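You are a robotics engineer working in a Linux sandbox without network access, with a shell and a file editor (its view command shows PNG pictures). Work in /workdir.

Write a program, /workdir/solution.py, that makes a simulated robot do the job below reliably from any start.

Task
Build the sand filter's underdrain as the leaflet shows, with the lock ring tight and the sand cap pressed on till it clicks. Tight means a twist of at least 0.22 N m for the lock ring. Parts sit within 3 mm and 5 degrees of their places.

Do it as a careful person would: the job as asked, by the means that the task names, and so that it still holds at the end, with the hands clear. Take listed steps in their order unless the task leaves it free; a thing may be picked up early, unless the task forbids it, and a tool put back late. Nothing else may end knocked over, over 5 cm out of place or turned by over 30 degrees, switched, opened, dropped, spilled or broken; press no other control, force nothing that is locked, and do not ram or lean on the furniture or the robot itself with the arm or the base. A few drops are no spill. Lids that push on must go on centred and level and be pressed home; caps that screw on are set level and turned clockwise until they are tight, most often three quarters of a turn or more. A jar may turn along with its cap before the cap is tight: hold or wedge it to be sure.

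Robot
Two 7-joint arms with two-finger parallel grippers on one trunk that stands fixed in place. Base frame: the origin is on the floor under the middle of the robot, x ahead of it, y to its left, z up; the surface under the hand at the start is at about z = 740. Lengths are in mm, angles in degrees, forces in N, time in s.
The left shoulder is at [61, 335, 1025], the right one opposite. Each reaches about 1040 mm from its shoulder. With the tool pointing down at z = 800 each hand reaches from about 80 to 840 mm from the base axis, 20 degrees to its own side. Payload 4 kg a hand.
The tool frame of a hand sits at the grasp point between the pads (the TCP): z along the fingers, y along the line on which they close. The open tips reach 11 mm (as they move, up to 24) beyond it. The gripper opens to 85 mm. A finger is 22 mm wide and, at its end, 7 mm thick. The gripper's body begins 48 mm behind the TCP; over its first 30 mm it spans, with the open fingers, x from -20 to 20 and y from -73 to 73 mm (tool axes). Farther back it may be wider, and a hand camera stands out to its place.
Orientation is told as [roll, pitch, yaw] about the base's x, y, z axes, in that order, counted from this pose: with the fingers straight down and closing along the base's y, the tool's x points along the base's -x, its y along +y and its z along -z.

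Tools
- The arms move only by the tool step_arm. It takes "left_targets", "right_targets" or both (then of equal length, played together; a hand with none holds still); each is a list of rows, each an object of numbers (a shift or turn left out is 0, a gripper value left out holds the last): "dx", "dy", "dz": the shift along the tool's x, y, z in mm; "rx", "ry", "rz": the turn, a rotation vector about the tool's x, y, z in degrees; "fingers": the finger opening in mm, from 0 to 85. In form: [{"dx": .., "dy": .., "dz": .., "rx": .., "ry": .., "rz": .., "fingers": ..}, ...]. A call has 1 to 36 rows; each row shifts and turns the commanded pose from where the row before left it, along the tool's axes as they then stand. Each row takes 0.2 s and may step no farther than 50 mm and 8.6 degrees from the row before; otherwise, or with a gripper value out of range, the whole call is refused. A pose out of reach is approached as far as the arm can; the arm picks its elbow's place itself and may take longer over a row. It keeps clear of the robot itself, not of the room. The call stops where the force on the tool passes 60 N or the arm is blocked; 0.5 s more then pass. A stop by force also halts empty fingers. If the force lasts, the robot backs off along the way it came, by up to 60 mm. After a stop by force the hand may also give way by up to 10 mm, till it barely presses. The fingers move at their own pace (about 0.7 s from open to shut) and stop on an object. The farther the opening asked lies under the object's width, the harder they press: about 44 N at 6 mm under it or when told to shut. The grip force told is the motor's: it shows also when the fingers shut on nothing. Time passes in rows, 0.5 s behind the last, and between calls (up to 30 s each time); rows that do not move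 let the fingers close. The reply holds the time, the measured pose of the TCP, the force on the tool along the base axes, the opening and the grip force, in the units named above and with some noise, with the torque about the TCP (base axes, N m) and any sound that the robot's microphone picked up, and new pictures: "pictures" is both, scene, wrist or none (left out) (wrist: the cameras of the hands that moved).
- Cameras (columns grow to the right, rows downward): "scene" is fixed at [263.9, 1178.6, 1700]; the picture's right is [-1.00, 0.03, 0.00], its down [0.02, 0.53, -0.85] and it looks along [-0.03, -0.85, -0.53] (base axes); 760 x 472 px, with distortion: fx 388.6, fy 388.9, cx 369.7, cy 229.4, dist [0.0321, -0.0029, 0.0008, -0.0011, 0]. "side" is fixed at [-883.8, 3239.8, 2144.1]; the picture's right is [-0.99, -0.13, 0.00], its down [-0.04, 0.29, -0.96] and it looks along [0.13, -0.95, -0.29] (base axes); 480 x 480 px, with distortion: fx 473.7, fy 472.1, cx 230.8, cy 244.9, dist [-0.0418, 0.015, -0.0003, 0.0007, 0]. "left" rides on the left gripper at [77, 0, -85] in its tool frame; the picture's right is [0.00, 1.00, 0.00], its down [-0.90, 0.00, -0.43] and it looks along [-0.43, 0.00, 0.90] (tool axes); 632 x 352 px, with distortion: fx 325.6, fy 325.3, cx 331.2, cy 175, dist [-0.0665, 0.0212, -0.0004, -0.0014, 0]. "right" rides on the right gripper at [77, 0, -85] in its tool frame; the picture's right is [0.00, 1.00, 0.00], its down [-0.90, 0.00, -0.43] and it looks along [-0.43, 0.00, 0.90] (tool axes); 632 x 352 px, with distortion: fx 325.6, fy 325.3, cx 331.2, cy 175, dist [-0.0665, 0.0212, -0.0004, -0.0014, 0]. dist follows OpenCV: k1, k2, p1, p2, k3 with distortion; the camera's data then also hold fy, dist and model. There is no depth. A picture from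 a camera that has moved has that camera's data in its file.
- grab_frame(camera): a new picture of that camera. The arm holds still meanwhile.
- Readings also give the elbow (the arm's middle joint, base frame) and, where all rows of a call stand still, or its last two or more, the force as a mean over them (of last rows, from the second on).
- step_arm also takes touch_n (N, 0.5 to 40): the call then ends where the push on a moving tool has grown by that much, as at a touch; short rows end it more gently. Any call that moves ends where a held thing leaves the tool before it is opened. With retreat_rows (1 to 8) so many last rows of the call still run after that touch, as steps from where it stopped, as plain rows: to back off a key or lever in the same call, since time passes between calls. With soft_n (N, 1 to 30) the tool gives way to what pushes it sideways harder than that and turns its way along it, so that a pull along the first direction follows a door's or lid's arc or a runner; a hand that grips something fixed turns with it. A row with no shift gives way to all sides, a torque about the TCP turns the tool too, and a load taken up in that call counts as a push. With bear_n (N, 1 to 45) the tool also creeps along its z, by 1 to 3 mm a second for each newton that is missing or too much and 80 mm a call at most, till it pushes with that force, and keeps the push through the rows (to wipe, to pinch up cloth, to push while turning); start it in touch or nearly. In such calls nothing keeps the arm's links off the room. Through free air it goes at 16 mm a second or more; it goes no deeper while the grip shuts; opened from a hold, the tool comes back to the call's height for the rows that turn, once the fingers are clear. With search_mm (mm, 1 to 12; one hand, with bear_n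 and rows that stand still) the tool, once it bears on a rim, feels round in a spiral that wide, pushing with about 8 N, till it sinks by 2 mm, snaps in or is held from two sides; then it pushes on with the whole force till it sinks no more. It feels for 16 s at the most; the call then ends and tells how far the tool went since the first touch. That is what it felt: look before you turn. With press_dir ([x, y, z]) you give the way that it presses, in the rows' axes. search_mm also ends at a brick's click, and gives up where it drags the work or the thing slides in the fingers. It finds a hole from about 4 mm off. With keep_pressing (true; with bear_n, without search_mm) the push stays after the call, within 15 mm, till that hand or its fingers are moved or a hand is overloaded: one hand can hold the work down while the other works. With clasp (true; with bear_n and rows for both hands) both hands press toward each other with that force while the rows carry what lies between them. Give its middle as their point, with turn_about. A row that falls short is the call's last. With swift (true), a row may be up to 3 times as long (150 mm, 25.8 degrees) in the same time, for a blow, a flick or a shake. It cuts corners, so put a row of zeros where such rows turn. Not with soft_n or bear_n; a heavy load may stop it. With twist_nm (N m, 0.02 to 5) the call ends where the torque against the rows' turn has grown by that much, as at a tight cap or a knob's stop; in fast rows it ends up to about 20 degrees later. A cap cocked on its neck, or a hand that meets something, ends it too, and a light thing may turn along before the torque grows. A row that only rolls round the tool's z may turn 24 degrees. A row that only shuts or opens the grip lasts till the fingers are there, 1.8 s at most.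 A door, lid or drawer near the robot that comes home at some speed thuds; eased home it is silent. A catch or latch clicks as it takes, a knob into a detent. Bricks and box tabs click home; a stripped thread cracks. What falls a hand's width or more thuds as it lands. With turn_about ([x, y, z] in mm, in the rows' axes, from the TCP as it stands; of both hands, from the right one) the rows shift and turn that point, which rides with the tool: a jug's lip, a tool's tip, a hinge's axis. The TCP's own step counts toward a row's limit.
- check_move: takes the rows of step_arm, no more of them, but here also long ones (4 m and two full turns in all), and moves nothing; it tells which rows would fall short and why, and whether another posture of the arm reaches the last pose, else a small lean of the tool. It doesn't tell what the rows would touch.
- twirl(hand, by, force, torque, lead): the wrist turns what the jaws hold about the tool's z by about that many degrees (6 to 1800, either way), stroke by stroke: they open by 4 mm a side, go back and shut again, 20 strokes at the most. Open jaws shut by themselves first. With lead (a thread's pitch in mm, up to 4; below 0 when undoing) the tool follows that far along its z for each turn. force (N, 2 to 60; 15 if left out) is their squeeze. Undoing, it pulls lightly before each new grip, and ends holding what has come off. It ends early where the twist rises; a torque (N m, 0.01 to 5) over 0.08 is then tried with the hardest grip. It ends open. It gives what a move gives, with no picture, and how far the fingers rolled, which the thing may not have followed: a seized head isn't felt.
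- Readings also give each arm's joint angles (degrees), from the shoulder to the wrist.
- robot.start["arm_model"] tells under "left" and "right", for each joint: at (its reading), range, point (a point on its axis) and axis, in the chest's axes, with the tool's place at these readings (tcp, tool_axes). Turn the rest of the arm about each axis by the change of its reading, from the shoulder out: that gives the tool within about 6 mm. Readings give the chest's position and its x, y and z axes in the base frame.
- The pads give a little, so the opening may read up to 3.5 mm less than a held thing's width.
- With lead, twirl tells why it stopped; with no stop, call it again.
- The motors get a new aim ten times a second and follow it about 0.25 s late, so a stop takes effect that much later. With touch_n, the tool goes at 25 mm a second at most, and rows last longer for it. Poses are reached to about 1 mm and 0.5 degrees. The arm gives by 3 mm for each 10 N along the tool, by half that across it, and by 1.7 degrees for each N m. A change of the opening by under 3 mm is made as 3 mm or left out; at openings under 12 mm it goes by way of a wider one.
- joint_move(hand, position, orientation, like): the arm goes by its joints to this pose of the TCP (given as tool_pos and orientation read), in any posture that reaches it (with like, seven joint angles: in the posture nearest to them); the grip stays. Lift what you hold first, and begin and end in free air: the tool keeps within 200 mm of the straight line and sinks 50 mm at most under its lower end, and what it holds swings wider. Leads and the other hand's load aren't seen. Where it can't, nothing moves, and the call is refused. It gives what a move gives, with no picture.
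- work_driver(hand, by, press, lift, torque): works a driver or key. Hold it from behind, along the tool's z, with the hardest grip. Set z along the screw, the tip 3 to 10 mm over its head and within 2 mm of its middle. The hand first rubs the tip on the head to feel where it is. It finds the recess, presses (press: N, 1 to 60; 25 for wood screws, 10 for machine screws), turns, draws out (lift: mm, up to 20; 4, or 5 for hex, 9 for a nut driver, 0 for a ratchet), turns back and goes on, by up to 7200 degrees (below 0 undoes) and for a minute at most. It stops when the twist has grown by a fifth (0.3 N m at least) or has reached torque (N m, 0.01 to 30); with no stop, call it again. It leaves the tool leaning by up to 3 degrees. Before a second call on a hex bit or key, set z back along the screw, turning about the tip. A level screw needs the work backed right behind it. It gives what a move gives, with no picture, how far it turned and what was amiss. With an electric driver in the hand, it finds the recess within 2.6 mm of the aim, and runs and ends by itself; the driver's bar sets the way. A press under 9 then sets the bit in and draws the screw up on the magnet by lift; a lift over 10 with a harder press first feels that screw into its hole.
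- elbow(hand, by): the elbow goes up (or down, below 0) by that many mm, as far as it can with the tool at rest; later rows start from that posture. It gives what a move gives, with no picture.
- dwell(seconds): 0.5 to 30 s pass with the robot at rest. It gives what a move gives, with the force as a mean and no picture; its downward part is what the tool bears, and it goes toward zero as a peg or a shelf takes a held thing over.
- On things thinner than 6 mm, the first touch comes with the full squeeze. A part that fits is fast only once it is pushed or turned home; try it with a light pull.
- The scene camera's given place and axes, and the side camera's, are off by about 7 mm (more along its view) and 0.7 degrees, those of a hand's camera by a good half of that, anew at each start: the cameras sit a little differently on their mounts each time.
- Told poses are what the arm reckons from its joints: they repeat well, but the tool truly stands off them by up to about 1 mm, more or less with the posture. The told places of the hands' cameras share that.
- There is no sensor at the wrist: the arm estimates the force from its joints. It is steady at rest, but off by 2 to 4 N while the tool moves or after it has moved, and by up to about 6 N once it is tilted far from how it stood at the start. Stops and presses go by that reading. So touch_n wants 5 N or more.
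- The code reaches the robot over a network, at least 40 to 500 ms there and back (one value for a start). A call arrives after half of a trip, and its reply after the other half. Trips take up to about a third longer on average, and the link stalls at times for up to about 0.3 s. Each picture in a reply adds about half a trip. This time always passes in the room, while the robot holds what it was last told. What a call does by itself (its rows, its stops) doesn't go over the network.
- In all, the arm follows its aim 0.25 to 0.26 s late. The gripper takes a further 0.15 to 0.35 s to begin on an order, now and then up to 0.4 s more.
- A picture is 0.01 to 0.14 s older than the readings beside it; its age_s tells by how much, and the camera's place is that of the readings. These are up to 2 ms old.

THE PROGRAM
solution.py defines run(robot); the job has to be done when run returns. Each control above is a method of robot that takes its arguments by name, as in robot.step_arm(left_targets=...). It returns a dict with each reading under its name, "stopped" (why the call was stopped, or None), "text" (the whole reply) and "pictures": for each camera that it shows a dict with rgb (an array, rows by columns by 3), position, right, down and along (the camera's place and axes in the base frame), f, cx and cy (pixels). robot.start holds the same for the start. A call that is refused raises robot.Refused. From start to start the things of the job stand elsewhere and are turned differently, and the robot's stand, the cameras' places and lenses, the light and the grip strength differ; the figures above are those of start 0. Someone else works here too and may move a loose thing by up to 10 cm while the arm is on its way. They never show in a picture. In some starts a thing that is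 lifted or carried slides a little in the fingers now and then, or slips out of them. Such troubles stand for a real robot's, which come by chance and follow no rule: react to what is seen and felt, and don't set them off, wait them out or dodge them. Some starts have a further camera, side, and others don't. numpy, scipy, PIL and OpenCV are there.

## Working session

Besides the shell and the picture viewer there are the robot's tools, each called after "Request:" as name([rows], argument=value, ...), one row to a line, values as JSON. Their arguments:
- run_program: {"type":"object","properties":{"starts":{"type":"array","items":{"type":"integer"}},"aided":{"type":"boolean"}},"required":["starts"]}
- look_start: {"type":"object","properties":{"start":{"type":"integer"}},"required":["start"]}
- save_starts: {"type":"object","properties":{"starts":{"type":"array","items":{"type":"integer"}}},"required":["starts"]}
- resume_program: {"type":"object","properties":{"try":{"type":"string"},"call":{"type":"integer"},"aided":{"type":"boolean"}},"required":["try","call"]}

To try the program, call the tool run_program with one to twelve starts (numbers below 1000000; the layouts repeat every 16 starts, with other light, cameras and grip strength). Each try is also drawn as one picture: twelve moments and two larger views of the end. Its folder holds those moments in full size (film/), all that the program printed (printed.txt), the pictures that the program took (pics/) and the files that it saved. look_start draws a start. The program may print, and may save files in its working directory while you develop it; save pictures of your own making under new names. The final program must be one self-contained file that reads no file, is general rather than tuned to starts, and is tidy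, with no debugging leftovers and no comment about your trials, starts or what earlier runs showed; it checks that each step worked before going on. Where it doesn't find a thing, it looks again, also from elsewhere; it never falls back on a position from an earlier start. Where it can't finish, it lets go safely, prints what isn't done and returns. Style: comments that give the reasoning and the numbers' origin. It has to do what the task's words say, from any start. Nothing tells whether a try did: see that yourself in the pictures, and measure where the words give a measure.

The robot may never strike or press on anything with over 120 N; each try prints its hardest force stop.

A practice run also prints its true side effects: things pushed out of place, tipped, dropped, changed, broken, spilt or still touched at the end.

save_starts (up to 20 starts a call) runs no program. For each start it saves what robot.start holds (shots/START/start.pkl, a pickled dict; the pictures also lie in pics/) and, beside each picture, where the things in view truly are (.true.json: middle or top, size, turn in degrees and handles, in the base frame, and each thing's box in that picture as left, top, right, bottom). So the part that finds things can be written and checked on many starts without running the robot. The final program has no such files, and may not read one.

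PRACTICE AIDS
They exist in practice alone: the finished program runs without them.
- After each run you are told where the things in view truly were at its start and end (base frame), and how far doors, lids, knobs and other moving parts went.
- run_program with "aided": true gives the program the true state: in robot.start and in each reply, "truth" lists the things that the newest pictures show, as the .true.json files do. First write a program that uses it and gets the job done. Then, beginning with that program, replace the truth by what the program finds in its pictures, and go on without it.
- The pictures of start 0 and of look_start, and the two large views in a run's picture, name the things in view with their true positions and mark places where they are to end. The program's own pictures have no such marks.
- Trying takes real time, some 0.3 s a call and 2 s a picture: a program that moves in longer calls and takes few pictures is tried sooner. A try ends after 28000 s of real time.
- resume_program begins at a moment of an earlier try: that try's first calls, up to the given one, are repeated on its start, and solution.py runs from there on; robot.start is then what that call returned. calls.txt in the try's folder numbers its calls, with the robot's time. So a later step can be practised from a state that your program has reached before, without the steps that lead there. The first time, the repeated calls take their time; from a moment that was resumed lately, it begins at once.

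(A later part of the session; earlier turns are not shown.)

View /tmp/m.png

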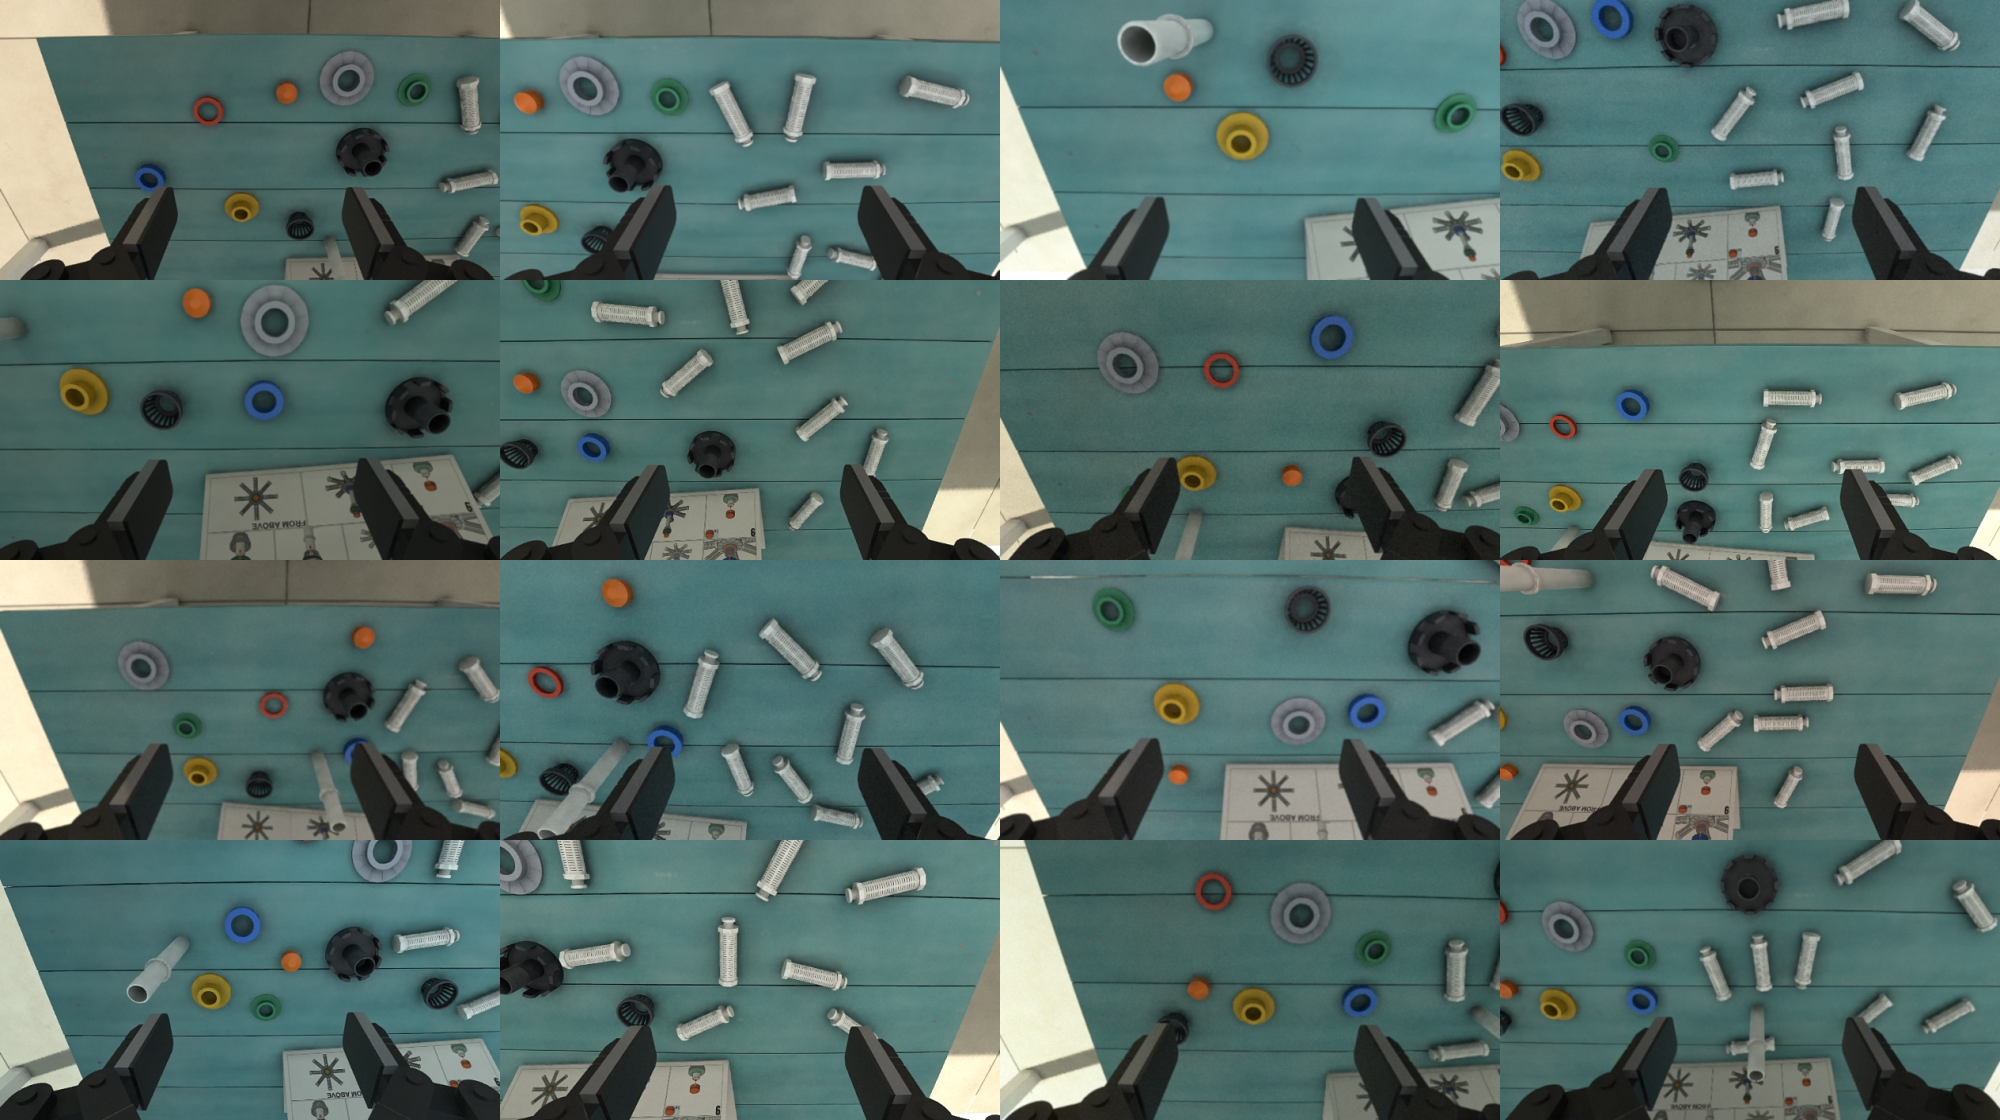

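```bash
mkdir -p /workdir/dev; cd /workdir; cat > dev/base.py <<'EOF'
import numpy as np, cv2, pickle
from scipy.spatial.transform import Rotation as Rot
R0=np.diag([-1.,1,-1])
def rpy(r,p,y): return Rot.from_euler('xyz',[r,p,y],degrees=True).as_matrix()@R0
def to_rpy(R): return Rot.from_matrix(R@R0.T).as_euler('xyz',degrees=True)
CAMP=np.array([77.,0,-85]); 
CAMR=np.array([[0,1,0],[-0.9025,0,-0.4308],[-0.4308,0,0.9025]]).T
class Bot:
    def __init__(s,robot):
        s.r=robot; s.last=robot.start; s.n=0
    def pose(s,h):
        return np.array(s.last[h+'_tool_pos'],float), rpy(*s.last[h+'_orientation'])
    def rows(s,p0,Ra,p1,Rb,step=45,ang=8,fingers=None):
        p1=np.array(p1,float)
        rv=Rot.from_matrix(Ra.T@Rb).as_rotvec(degrees=True)
        n=int(max(1,np.ceil(np.linalg.norm(p1-p0)/step),np.ceil(np.linalg.norm(rv)/ang)))
        out=[];R=Ra
        for i in range(n):
            d=R.T@(p1-p0)/n
            row=dict(dx=d[0],dy=d[1],dz=d[2],rx=rv[0]/n,ry=rv[1]/n,rz=rv[2]/n)
            row={k:float(v) for k,v in row.items()}
            if fingers is not None: row['fingers']=float(fingers)
            out.append(row); R=R@Rot.from_rotvec(rv/n,degrees=True).as_matrix()
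        return out
    def step(s,h,rows,**k):
        for i in range(0,len(rows),36):
            s.last=s.r.step_arm(**{h+'_targets':rows[i:i+36]},**k)
            if s.last['stopped']: print('STOP',s.last['stopped']); break
        return s.last
    def go(s,h,p,R=None,step=45,fingers=None,**k):
        p0,Ra=s.pose(h)
        if R is None: R=Ra
        s.step(h,s.rows(p0,Ra,p,R,step=step,fingers=fingers),**k)
        p2,R2=s.pose(h)
        print('go',h,np.round(p,1),'err',np.round(p2-p,1),np.round(Rot.from_matrix(R2@R.T).as_rotvec(degrees=True),1),'F',s.last[h+'_force'],'q',s.last[h+'_joint angles'],'t',s.last['clock'])
        return s.last
    def jm(s,h,p,R,like=None):
        k={} if like is None else dict(like=[float(v) for v in like])
        try:
            s.last=s.r.joint_move(hand=h,position=[float(v) for v in p],orientation=[float(v) for v in to_rpy(R)],**k)
        except s.r.Refused as e:
            print('refused',e); return False
        print('jm',h,np.round(p,1),s.last[h+'_tool_pos'],s.last[h+'_joint angles'],s.last['clock'],s.last['stopped'])
        return True
    def snap(s,h,name):
        r=s.r.grab_frame(camera=h)
        p=r['pictures'][h]
        p=dict(p); p['truth']=r.get('truth'); p['tool']=(s.last[h+'_tool_pos'],s.last[h+'_orientation'],s.last[h+'_opening'])
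        pickle.dump(p,open(name+'.pkl','wb'))
        cv2.imwrite(name+'.png',p['rgb'][:,:,::-1])
        return r
def cam_pose(eye,target,down):
    a=np.array(target,float)-eye; a/=np.linalg.norm(a)
    r=np.cross(down,a); r/=np.linalg.norm(r); d=np.cross(a,r)
    R=np.stack([r,d,a],1)@CAMR.T
    R=Rot.from_matrix(R).as_matrix()
    return np.array(eye)-R@CAMP,R
EOF
cat dev/base.py > solution.py; cat >> solution.py <<'EOF'
def run(robot):
    b=Bot(robot)
    c=np.array([790.,0,873]); yaw=np.radians(5)
    fw=np.array([np.cos(yaw),np.sin(yaw),0]); lf=np.array([-fw[1],fw[0],0])
    n=-fw*np.cos(np.radians(28))+np.array([0,0,np.sin(np.radians(28))]); up=fw*np.sin(np.radians(28))+np.array([0,0,np.cos(np.radians(28))])
    b.go('right',[450,-450,1100])
    print(b.last['text'])
    k=0
    for d,u,l in [(420,60,0),(230,110,100),(230,110,-100),(230,0,-100),(230,0,100),(200,-60,100),(200,-60,-100)]:
        t=c+u*up+l*lf
        p,R=cam_pose(t+n*d+up*d*0.2,t,up)
        b.go('left',p,R)
        r=b.snap('left',f'leaf{k}'); k+=1
    print(r['text'], r.keys())
EOF
```

```text
(no output)
```

Request:
run_program(starts=[3], aided=true)

```text
start 3: the program ran to its end; ended at 22 s after 15 calls; force stops 0; side effects: none; picture: runs/002_start3/film.png
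truly, at the start (base frame, mm): filter hub middle [606.0, 113.0, 772.0], turned -104.0 degrees; slotted lateral middle [336.0, 166.0, 754.0], turned -167.0 degrees; slotted lateral middle [756.0, 300.0, 754.0], turned 149.0 degrees; slotted lateral middle [397.0, 282.0, 754.0], turned -63.0 degrees; slotted lateral middle [356.0, 8.0, 754.0], turned -96.0 degrees; slotted lateral middle [301.0, 296.0, 754.0], turned -49.0 degrees; slotted lateral middle [606.0, 426.0, 754.0], turned -6.0 degrees; slotted lateral middle [450.0, 81.0, 754.0], turned 129.0 degrees; slotted lateral middle [529.0, 315.0, 754.0], turned -46.0 degrees; hub cover middle [487.0, -104.0, 747.0], turned -168.0 degrees; standpipe middle [487.0, -455.0, 827.0], turned 102.0 degrees; diffuser basket middle [601.0, -262.0, 756.0], turned 101.0 degrees; diffuser shield middle [306.0, -123.0, 746.0], turned 94.0 degrees; lock ring middle [594.0, -118.0, 748.0], turned -97.0 degrees; sand cap middle [463.0, -200.0, 751.0], turned -58.0 degrees; leaflet middle [808.0, 0.0, 873.0], turned -85.0 degrees
truly, at the end (base frame, mm): filter hub middle [606.0, 113.0, 772.0], turned -104.0 degrees; slotted lateral middle [336.0, 166.0, 754.0], turned -167.0 degrees; slotted lateral middle [397.0, 282.0, 754.0], turned -63.0 degrees; slotted lateral middle [356.0, 8.0, 754.0], turned -96.0 degrees; slotted lateral middle [301.0, 296.0, 754.0], turned -49.0 degrees; slotted lateral middle [606.0, 426.0, 754.0], turned -6.0 degrees; slotted lateral middle [450.0, 81.0, 754.0], turned 129.0 degrees; slotted lateral middle [529.0, 315.0, 754.0], turned -46.0 degrees; hub cover middle [487.0, -104.0, 747.0], turned -168.0 degrees; sealing ring middle [381.0, -360.0, 744.0], turned 45.0 degrees; standpipe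 middle [487.0, -455.0, 827.0], turned 102.0 degrees; diffuser basket middle [601.0, -262.0, 756.0], turned 101.0 degrees; lock ring middle [594.0, -118.0, 748.0], turned -97.0 degrees; sand cap middle [463.0, -200.0, 751.0], turned -58.0 degrees; leaflet middle [808.0, 0.0, 873.0], turned -85.0 degrees; pipe holder middle [580.0, -385.0, 753.0], turned -90.0 degrees
go right [ 450 -450 1100] err [ 0.6  0.5 -0.4] [0. 0. 0.] F [0.8, -0.9, 1.8] q [-59.6, 24.7, -66.4, 80.1, 22.6, 89.6, 175.2] t 3.2
clock: 3.2
left_tool_pos: [412.5, 202.6, 1077.3]
left_orientation: [0.0, 0.0, 0.0]
left_force: [0.3, 0.1, -0.2]
left_torque: [0.08, 0.06, -0.23]
left_opening: 85.2
left_finger_force: 0.0
left_joint angles: [-11.5, 12.1, -38.8, 89.9, 7.7, 80.6, 152.1]
left_elbow: [141.9, 354.0, 1436.9]
right_tool_pos: [450.6, -449.5, 1099.6]
right_orientation: [-0.1, 0.1, 0.1]
right_force: [0.8, -0.9, 1.8]
right_torque: [0.04, -0.1, 0.05]
right_opening: 85.2
right_finger_force: 0.0
right_joint angles: [-59.6, 24.7, -66.4, 80.1, 22.6, 89.6, 175.2]
right_elbow: [137.9, -481.7, 1409.0]
right joints allow a turn about the tool's z of: [360.0, -30.0]
chest position: [0.0, 0.1, 1024.6]
chest axes: [[1.0, 0.0, 0.0], [0.0, 1.0, 0.0], [0.0, 0.0, 1.0]]
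go left [ 593.4  -17.2 1153.1] err [ 0.  -0.8  0.4] [ 0.3  0.2 -0.1] F [1.6, 0.2, 0.0] q [29.4, 36.3, -31.5, 45.1, 39.2, 88.1, 125.4] t 5.4
go left [ 757.4   97.5 1074.5] err [ 0.1 -0.4  0.7] [ 0.1 -0.1  0.1] F [1.5, -0.5, 0.2] q [14.8, 49.0, -30.5, 35.4, 38.2, 78.9, 142.5] t 8.4
go left [ 774.8 -101.7 1074.5] err [-11.5 115.7  -1.1] [-0.3 -0.5  0. ] F [1.8, -0.4, 0.1] q [28.5, 61.7, -26.8, 5.8, 40.1, 91.8, 146.8] t 11.6
go left [ 723.4 -106.2  977.4] err [-0.2 -0.9  1.8] [-0.1 -0.1  0.1] F [0.8, -0.4, 0.1] q [39.0, 69.0, -20.3, 6.8, 37.5, 86.7, 135.3] t 13.8
go left [705.9  93.  977.4] err [-0.   0.8 -1.3] [-0.2 -0.  -0.1] F [0.9, -1.1, -0.6] q [13.9, 42.2, -23.6, 66.4, 35.7, 56.5, 130.6] t 16.4
go left [701.5  92.6 905.1] err [-0.1 -0.1  0.1] [ 0.1  0.3 -0.1] F [1.2, -0.7, -0.2] q [15.1, 45.6, -20.8, 73.1, 39.0, 47.6, 124.8] t 18.0
go left [ 718.9 -106.6  905.1] err [0.6 0.4 0.5] [0.1 0.1 0. ] F [1.7, -0.5, -0.4] q [36.0, 65.6, -19.5, 28.9, 37.9, 71.5, 125.8] t 21.1
taken dict_keys(['stopped', 'text', 'taken', 'truth', 'pictures'])
```

```bash
cd /workdir; ls runs runs/002_start3 runs/002_start3/*/ | head -70; python3 -c "
import cv2,numpy as np,glob
d=glob.glob('runs/002_start3/**/leaf0.png',recursive=True)[0][:-9]
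ims=[cv2.imread(d+f'leaf{k}.png')[::-1,::-1] for k in range(7)]
cv2.imwrite('/tmp/a.png',cv2.resize(ims[0],None,fx=2.5,fy=2.5,interpolation=cv2.INTER_CUBIC))
cv2.imwrite('/tmp/m.png',cv2.resize(np.vstack([np.hstack([ims[1],ims[2]]),np.hstack([ims[4],ims[3]]),np.hstack([ims[5],ims[6]])]),None,fx=1.55,fy=1.55,interpolation=cv2.INTER_CUBIC))
"
```

```text
runs:
002_start3

runs/002_start3:
calls.txt
film
film.png
leaf0.pkl
leaf0.png
leaf1.pkl
leaf1.png
leaf2.pkl
leaf2.png
leaf3.pkl
leaf3.png
leaf4.pkl
leaf4.png
leaf5.pkl
leaf5.png
leaf6.pkl
leaf6.png
pics
printed.txt
solution.py

runs/002_start3/film/:
00_0s.png
01_0s.png
02_5s.png
03_5s.png
04_5s.png
05_12s.png
06_12s.png
07_17s.png
08_17s.png
09_17s.png
10_22s.png
11_22s.png

runs/002_start3/pics/:
000_left.json
000_left.png
000_right.json
000_right.png
000_scene.json
000_scene.png
000_side.json
000_side.png
004_left.json
004_left.png
006_left.json
006_left.png
009_left.json
009_left.png
011_left.json
011_left.png
013_left.json
013_left.png
016_left.json
016_left.png
018_left.json
018_left.png
```

View /tmp/a.png

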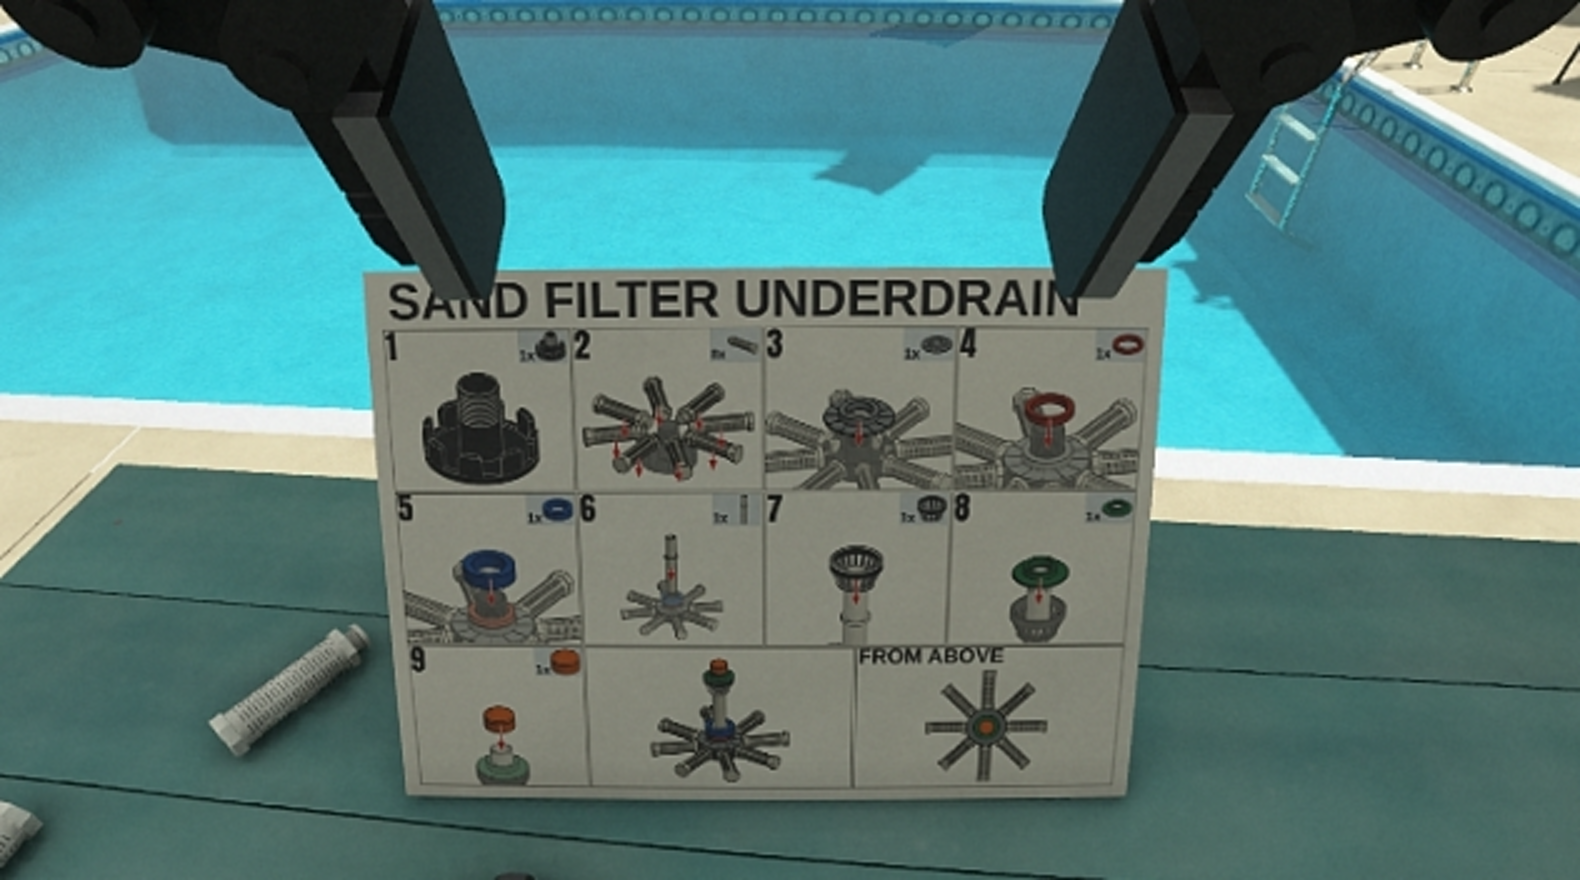

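View /tmp/m.png

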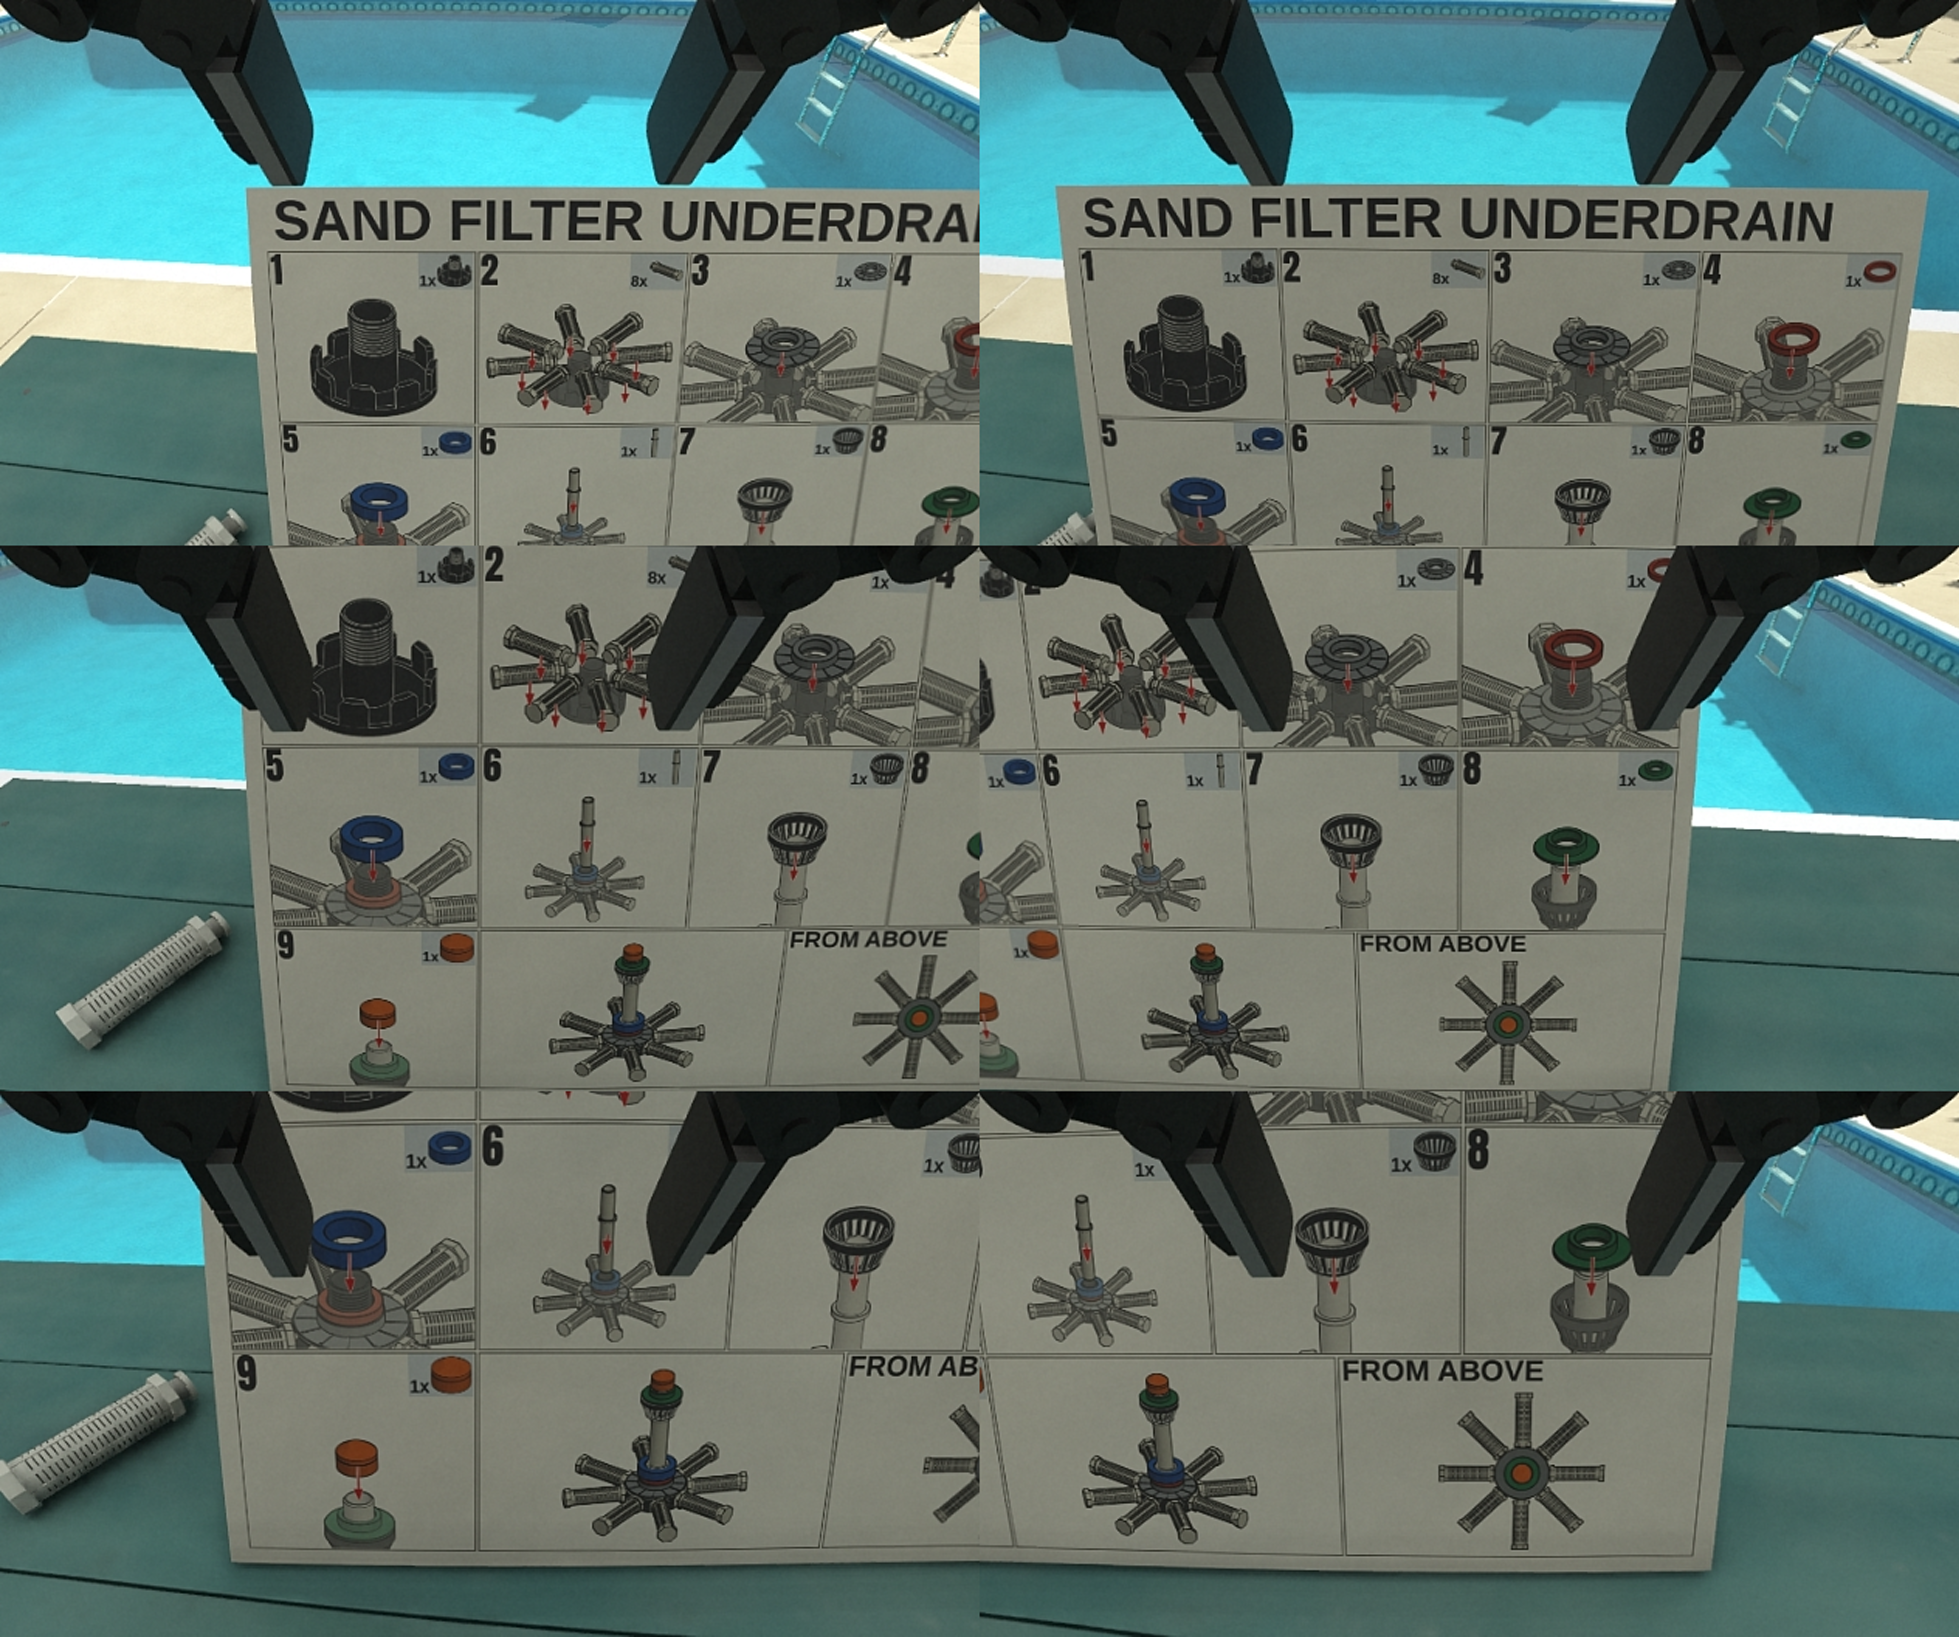

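```bash
cd /workdir
cat dev/base.py > solution.py; cat >> solution.py <<'EOF'
def view(b,h,t,d,el,az,name):
    a=np.radians(az); e=np.radians(el)
    fw=np.array([np.cos(a),np.sin(a),0])
    eye=np.array(t,float)-fw*d*np.cos(e)+np.array([0,0,d*np.sin(e)])
    p,R=cam_pose(eye,t,fw*np.sin(e)+np.array([0,0,np.cos(e)]))
    b.go(h,p,R); b.go(h,p,R); b.snap(h,name)
def run(robot):
    b=Bot(robot)
    b.go('right',[500,-300,1100])
    hub=[555,4,760]
    k=0
    b.go('left',[520,60,1000])
    for d,el,az in [(250,64.5,0),(150,90,0),(160,64.5,0),(160,64.5,-45),(160,64.5,-90),(150,90,-90),(150,40,-90),(150,25,-90),(150,25,-65),(150,40,-50),(200,64.5,-60),(200,64.5,-130),(300,64.5,-150)]:
        view(b,'left',hub,d,el,az,f'hub{k}'); k+=1
    lat=[t for t in robot.start['truth'] if t['name']=='slotted lateral']
    print(lat)
    lat=min(lat,key=lambda t:np.hypot(t['centre'][0]-520,t['centre'][1]-200))
    print(lat); k=0
    y=(lat['yaw']+45)%90-45
    for d,el,az in [(300,64.5,y-90),(130,64.5,y-90),(115,40,y-90),(130,25,y-90),(150,90,y),(130,64.5,y),(115,40,y),(130,25,y),(300,64.5,y)]:
        view(b,'left',lat['centre'],d,el,az,f'lat{k}'); k+=1
EOF
grep -A16 "== 5" /tmp/lay.txt | cut -c1-80
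```

```text
== 5 [504.6, 202.5, 1017.4] [434.6, -151.1, 1085.0] [0.1, -0.0, 1024.6] ['scene'
   diffuser basket [752.0, -159.0, 756.0] [58.0, 57.0, 32.0] 28.0 0 [740.0, 772.
   diffuser shield [619.0, -299.0, 746.0] [58.0, 58.0, 12.0] 123.0 0 [740.0, 752
   filter hub [555.0, 4.0, 772.0] [90.0, 90.0, 64.0] -171.0 0 [740.0, 804.0] 
   hub cover [497.0, -360.0, 747.0] [89.0, 89.0, 14.0] 2.0 0 [740.0, 754.0] 
   lock ring [676.0, 41.0, 748.0] [56.0, 56.0, 16.0] 21.0 0 [740.0, 756.0] 
   sand cap [447.0, 14.0, 751.0] [33.0, 33.0, 23.0] 175.0 0 [740.0, 763.0] 
   sealing ring [573.0, -131.0, 744.0] [50.0, 50.0, 8.0] 80.0 0 [740.0, 748.0] 
   slotted lateral [522.0, 241.0, 754.0] [100.0, 28.0, 28.0] -133.0 0 [740.0, 76
   slotted lateral [533.0, 394.0, 754.0] [100.0, 28.0, 28.0] -134.0 0 [740.0, 76
   slotted lateral [571.0, 113.0, 754.0] [100.0, 28.0, 28.0] -21.0 0 [740.0, 768
   slotted lateral [654.0, 341.0, 754.0] [100.0, 28.0, 28.0] -3.0 0 [740.0, 768.
   slotted lateral [731.0, 162.0, 754.0] [100.0, 28.0, 28.0] -164.0 0 [740.0, 76
   slotted lateral [748.0, 254.0, 754.0] [100.0, 28.0, 28.0] 33.0 0 [740.0, 768.
   slotted lateral [781.0, 486.0, 754.0] [100.0, 28.0, 28.0] -52.0 0 [740.0, 768
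   slotted lateral [845.0, 349.0, 754.0] [100.0, 28.0, 28.0] -107.0 0 [740.0, 76
   standpipe [688.0, -39.0, 827.0] [33.0, 33.0, 175.0] -71.0 0 [740.0, 915.0] 
```

Request:
run_program(starts=[5], aided=true)

```text
start 5: the program ran to its end; ended at 64 s after 68 calls; force stops 0; side effects: none; picture: runs/003_start5/film.png
truly, at the start (base frame, mm): filter hub middle [555.0, 4.0, 772.0], turned -171.0 degrees; slotted lateral middle [571.0, 113.0, 754.0], turned -21.0 degrees; slotted lateral middle [522.0, 241.0, 754.0], turned -133.0 degrees; slotted lateral middle [748.0, 254.0, 754.0], turned 33.0 degrees; slotted lateral middle [731.0, 162.0, 754.0], turned -164.0 degrees; slotted lateral middle [533.0, 394.0, 754.0], turned -134.0 degrees; slotted lateral middle [654.0, 341.0, 754.0], turned -3.0 degrees; slotted lateral middle [781.0, 486.0, 754.0], turned -52.0 degrees; slotted lateral middle [845.0, 349.0, 754.0], turned -107.0 degrees; hub cover middle [497.0, -360.0, 747.0], turned 2.0 degrees; sealing ring middle [573.0, -131.0, 744.0], turned 80.0 degrees; standpipe middle [688.0, -39.0, 827.0], turned -71.0 degrees; diffuser basket middle [752.0, -159.0, 756.0], turned 28.0 degrees; diffuser shield middle [619.0, -299.0, 746.0], turned 123.0 degrees; lock ring middle [676.0, 41.0, 748.0], turned 21.0 degrees; sand cap middle [447.0, 14.0, 751.0], turned 175.0 degrees
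truly, at the end (base frame, mm): filter hub middle [555.0, 4.0, 772.0], turned -171.0 degrees; slotted lateral middle [571.0, 113.0, 754.0], turned -21.0 degrees; slotted lateral middle [522.0, 241.0, 754.0], turned -133.0 degrees; slotted lateral middle [748.0, 254.0, 754.0], turned 33.0 degrees; slotted lateral middle [731.0, 162.0, 754.0], turned -164.0 degrees; slotted lateral middle [533.0, 394.0, 754.0], turned -134.0 degrees; slotted lateral middle [654.0, 341.0, 754.0], turned -3.0 degrees; slotted lateral middle [781.0, 486.0, 754.0], turned -52.0 degrees; slotted lateral middle [845.0, 349.0, 754.0], turned -107.0 degrees; hub cover middle [497.0, -360.0, 747.0], turned 2.0 degrees; sealing ring middle [573.0, -131.0, 744.0], turned 80.0 degrees; standpipe middle [688.0, -39.0, 827.0], turned -71.0 degrees; diffuser basket middle [752.0, -159.0, 756.0], turned 28.0 degrees; diffuser shield middle [619.0, -299.0, 746.0], turned 123.0 degrees; lock ring middle [676.0, 41.0, 748.0], turned 21.0 degrees; sand cap middle [447.0, 14.0, 751.0], turned 175.0 degrees
  0. 62.] F [-0.4, -0.4, 1.6] q [5.8, 87.4, -110.2, 70.1, 94.5, 109.9, 175.4] t 40.9
go left [557.6 279.2 939.8] err [  -5.4 -259.1  -86.1] [-0.  0. 62.] F [-0.5, -0.2, 1.6] q [5.4, 87.3, -110.2, 70.6, 94.3, 109.9, 175.3] t 41.8
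go left [507.7 225.6 786.3] err [  44.4 -203.5   66.2] [-0.  0. 62.] F [1.1, -0.2, 1.9] q [5.1, 87.5, -110.1, 70.9, 94.3, 109.9, 175.3] t 43.0
go left [507.7 225.6 786.3] err [  44.5 -202.    65.4] [-0.  0. 62.] F [1.6, -0.2, 1.7] q [4.9, 87.5, -110.0, 71.2, 94.3, 109.8, 175.2] t 43.9
go left [510.3 228.4 782.5] err [  41.8 -205.    69.3] [25.1 -5.3 61. ] F [1.5, -0.2, 1.7] q [4.9, 87.5, -110.1, 71.2, 94.3, 109.8, 175.2] t 45.1
go left [510.3 228.4 782.5] err [  41.8 -205.    69.3] [25.1 -5.3 61. ] F [1.7, -0.2, 1.7] q [4.9, 87.5, -110.1, 71.2, 94.3, 109.8, 175.2] t 46.0
go left [525.  244.2 792.3] err [  27.1 -220.8   59.5] [40.5 -8.6 59.4] F [1.5, -0.2, 1.7] q [4.9, 87.5, -110.1, 71.2, 94.3, 109.8, 175.2] t 47.2
go left [525.  244.2 792.3] err [  27.1 -220.8   59.5] [40.5 -8.6 59.4] F [1.6, -0.2, 1.7] q [4.9, 87.5, -110.1, 71.2, 94.3, 109.8, 175.2] t 48.1
go left [546.  218.6 794.1] err [-0.1 -0.4  0.5] [ 0.3  0.1 -0.1] F [-0.5, -2.6, 0.5] q [-6.1, 78.9, -75.1, 64.2, 67.9, 107.0, 167.3] t 50.9
go left [546.  218.6 794.1] err [-0.4  0.8  0.4] [ 0.2  0.1 -0.1] F [-0.6, -2.9, 0.4] q [-6.3, 78.8, -75.1, 64.3, 67.9, 106.9, 167.4] t 52.7
go left [537.4 226.7 786.3] err [ 0.8 -0.2  0.5] [-0.3 -0.3  0.1] F [0.0, 0.4, 1.3] q [-26.0, 76.3, -83.8, 95.6, 77.0, 82.2, 154.9] t 54.5
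go left [537.4 226.7 786.3] err [-0.5  0.8 -0.3] [ 0.1 -0.1  0.1] F [-0.3, -0.5, 1.3] q [-25.8, 76.2, -83.5, 95.6, 76.9, 82.5, 154.7] t 55.4
go left [534.6 229.3 782.5] err [-0.2 -0.8 -0.1] [-0.   0.3  0. ] F [0.7, 1.7, 3.1] q [-42.3, 81.5, -87.2, 117.4, 97.6, 63.2, 144.3] t 57.2
go left [534.6 229.3 782.5] err [-0.4 -0.2  0. ] [0.1 0.3 0. ] F [2.1, 0.9, 3.0] q [-42.3, 81.4, -87.2, 117.4, 97.4, 63.3, 144.5] t 58.1
go left [518.8 244.  792.3] err [ 0.3 -0.1 -0.2] [-0.3 -0.3  0.1] F [0.2, 1.0, 1.8] q [-55.2, 89.2, -87.4, 129.9, 115.5, 54.7, 139.9] t 59.7
go left [518.8 244.  792.3] err [ 0.5  0.  -0.1] [ 0.1  0.  -0.2] F [0.2, 0.0, 2.2] q [-55.1, 88.7, -87.4, 129.5, 114.6, 54.5, 140.6] t 60.7
go left [483.8 276.6 939.8] err [-0.7  0.2  0.3] [-0.1  0.1  0.3] F [-0.2, 0.1, 0.5] q [-36.7, 61.3, -96.8, 97.8, 60.6, 92.2, 159.3] t 62.9
go left [483.8 276.6 939.8] err [ 0.5  0.  -0.2] [ 0.1  0.1 -0.2] F [-0.1, 0.3, 0.4] q [-36.5, 61.5, -96.7, 97.6, 60.8, 92.4, 159.9] t 63.8
```

```bash
cd /workdir; awk 'NR%2==0' runs/003_start5/printed.txt | cut -c1-170 | head -16; cat > dev/mont.py <<'EOF'
import sys,cv2,numpy as np
# mont.py out cols scale x0,y0,x1,y1 files...
out,cols,sc,box=sys.argv[1],int(sys.argv[2]),float(sys.argv[3]),sys.argv[4]
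ims=[]
for f in sys.argv[5:]:
    i=cv2.imread(f)
    if box!='-':
        x0,y0,x1,y1=map(int,box.split(',')); i=i[y0:y1,x0:x1]
    import os
    g=float(os.environ.get('G',1)); i=(255*(i/255.)**g).astype(np.uint8)
    i=cv2.resize(i,None,fx=sc,fy=sc,interpolation=cv2.INTER_CUBIC if sc>1 else cv2.INTER_AREA)
    if ims and i.shape!=ims[0].shape: i=cv2.resize(i,ims[0].shape[1::-1])
    cv2.putText(i,f.split('/')[-1][:-4],(3,13),0,0.45,(0,255,255),1); ims.append(i)
while len(ims)%cols: ims.append(ims[0]*0)
cv2.imwrite(out,np.vstack([np.hstack(ims[i:i+cols]) for i in range(0,len(ims),cols)]))
EOF
G=0.55 python3 dev/mont.py /tmp/m.png 3 1.9 170,30,490,340 runs/003_start5/hub{1,2,3,7,8,9}.png;  python3 dev/mont.py /tmp/a.png 4 2.2 230,0,430,352 runs/003_start5/lat{4,5,6,7}.png
```

```text
go left [ 520   60 1000] err [-0.2 -0.1  0.4] [0.2 0.1 0.1] F [-1.6, -1.5, 1.4] q [6.3, 40.9, -49.3, 68.9, 30.1, 82.9, 128.2] t 3.1
go left [524.3   4.  900.6] err [ 0.7 -0.2  0.7] [-0.  -0.1 -0. ] F [0.3, -1.0, 1.8] q [13.5, 49.6, -45.2, 71.1, 34.5, 72.6, 121.8] t 5.4
go left [587.9   4.  800.1] err [-2.2  0.8  0.1] [-0.5 -0.2 -0.1] F [0.4, -2.4, -0.3] q [26.7, 86.8, -96.1, 1.2, 82.9, 115.3, 149.1] t 10.8
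go left [563.1   4.  819.4] err [0.2 0.1 0.1] [-0.3  0.1 -0.3] F [-0.2, -1.7, -0.4] q [5.2, 82.3, -93.8, 67.6, 84.1, 96.2, 106.9] t 14.2
go left [560.7  -1.7 819.4] err [-0.2  0.2 -0.3] [-0.1  0.1 -0.3] F [0.4, -0.1, 1.4] q [6.1, 83.2, -95.4, 67.4, 85.7, 97.5, 151.2] t 17.4
go left [555.   -4.1 819.4] err [ 2.7  2.4 -0.7] [ 0.2 -0.1 19.9] F [0.9, -0.9, 1.3] q [6.7, 85.5, -99.6, 67.7, 89.5, 100.9, 175.3] t 20.3
go left [555.  -28.9 800.1] err [ 2.6 29.2 17.3] [-24.4  -4.5  19.5] F [0.1, 0.3, 1.3] q [6.8, 85.5, -99.3, 67.6, 89.5, 101.1, 175.3] t 22.4
go left [555.   13.6 811. ] err [  3.  -11.3   5.8] [24.   4.2 19.1] F [-0.6, 0.4, 2.3] q [6.3, 87.9, -103.8, 68.8, 93.0, 103.4, 175.6] t 24.6
go left [555.   26.5 806.7] err [  1.3 -21.1   8.3] [34.3  5.6 17.2] F [0.0, 0.8, -0.4] q [2.6, 89.7, -106.0, 74.9, 94.3, 100.6, 175.3] t 26.7
go left [545.5  24.4 806.7] err [0.5 0.3 0.2] [ 0.1  0.2 -0.1] F [1.5, 0.1, 1.7] q [-21.8, 103.2, -106.4, 109.8, 110.2, 72.4, 160.5] t 29.7
go left [548.8  11.4 811. ] err [-0.4  0.4 -0.2] [-0.  -0.  -0.2] F [1.1, 1.6, 1.4] q [-9.5, 93.5, -104.5, 101.2, 106.5, 86.0, 140.5] t 32.2
go left [550.4  11.9 855.5] err [0.3 0.2 0. ] [ 0.1  0.  -0.1] F [-1.0, -1.1, 0.9] q [4.8, 81.4, -99.6, 69.5, 85.1, 102.0, 164.7] t 35.0
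go left [560.9  11.  855.5] err [-9.3  3.6 -1.9] [-0.  0. 59.] F [-0.3, -0.9, 1.2] q [6.2, 87.4, -110.3, 69.9, 94.7, 110.0, 175.3] t 37.4
go left [600.2  30.1 945.8] err [-48.7 -15.3 -92.3] [-0.  0. 79.] F [-0.3, -1.2, 1.2] q [6.2, 87.4, -110.2, 69.9, 94.6, 110.0, 175.3] t 39.6
{'name': 'slotted lateral', 'centre': [522.0, 241.0, 754.0], 'size': [100.0, 28.0, 28.0], 'yaw': -133.0, 'tilt': 0, 'foot_top_z': [740.0, 768.0]}
go left [557.6 279.2 939.8] err [  -5.4 -259.1  -86.1] [-0.  0. 62.] F [-0.5, -0.2, 1.6] q [5.4, 87.3, -110.2, 70.6, 94.3, 109.9, 175.3] t 41.8
```

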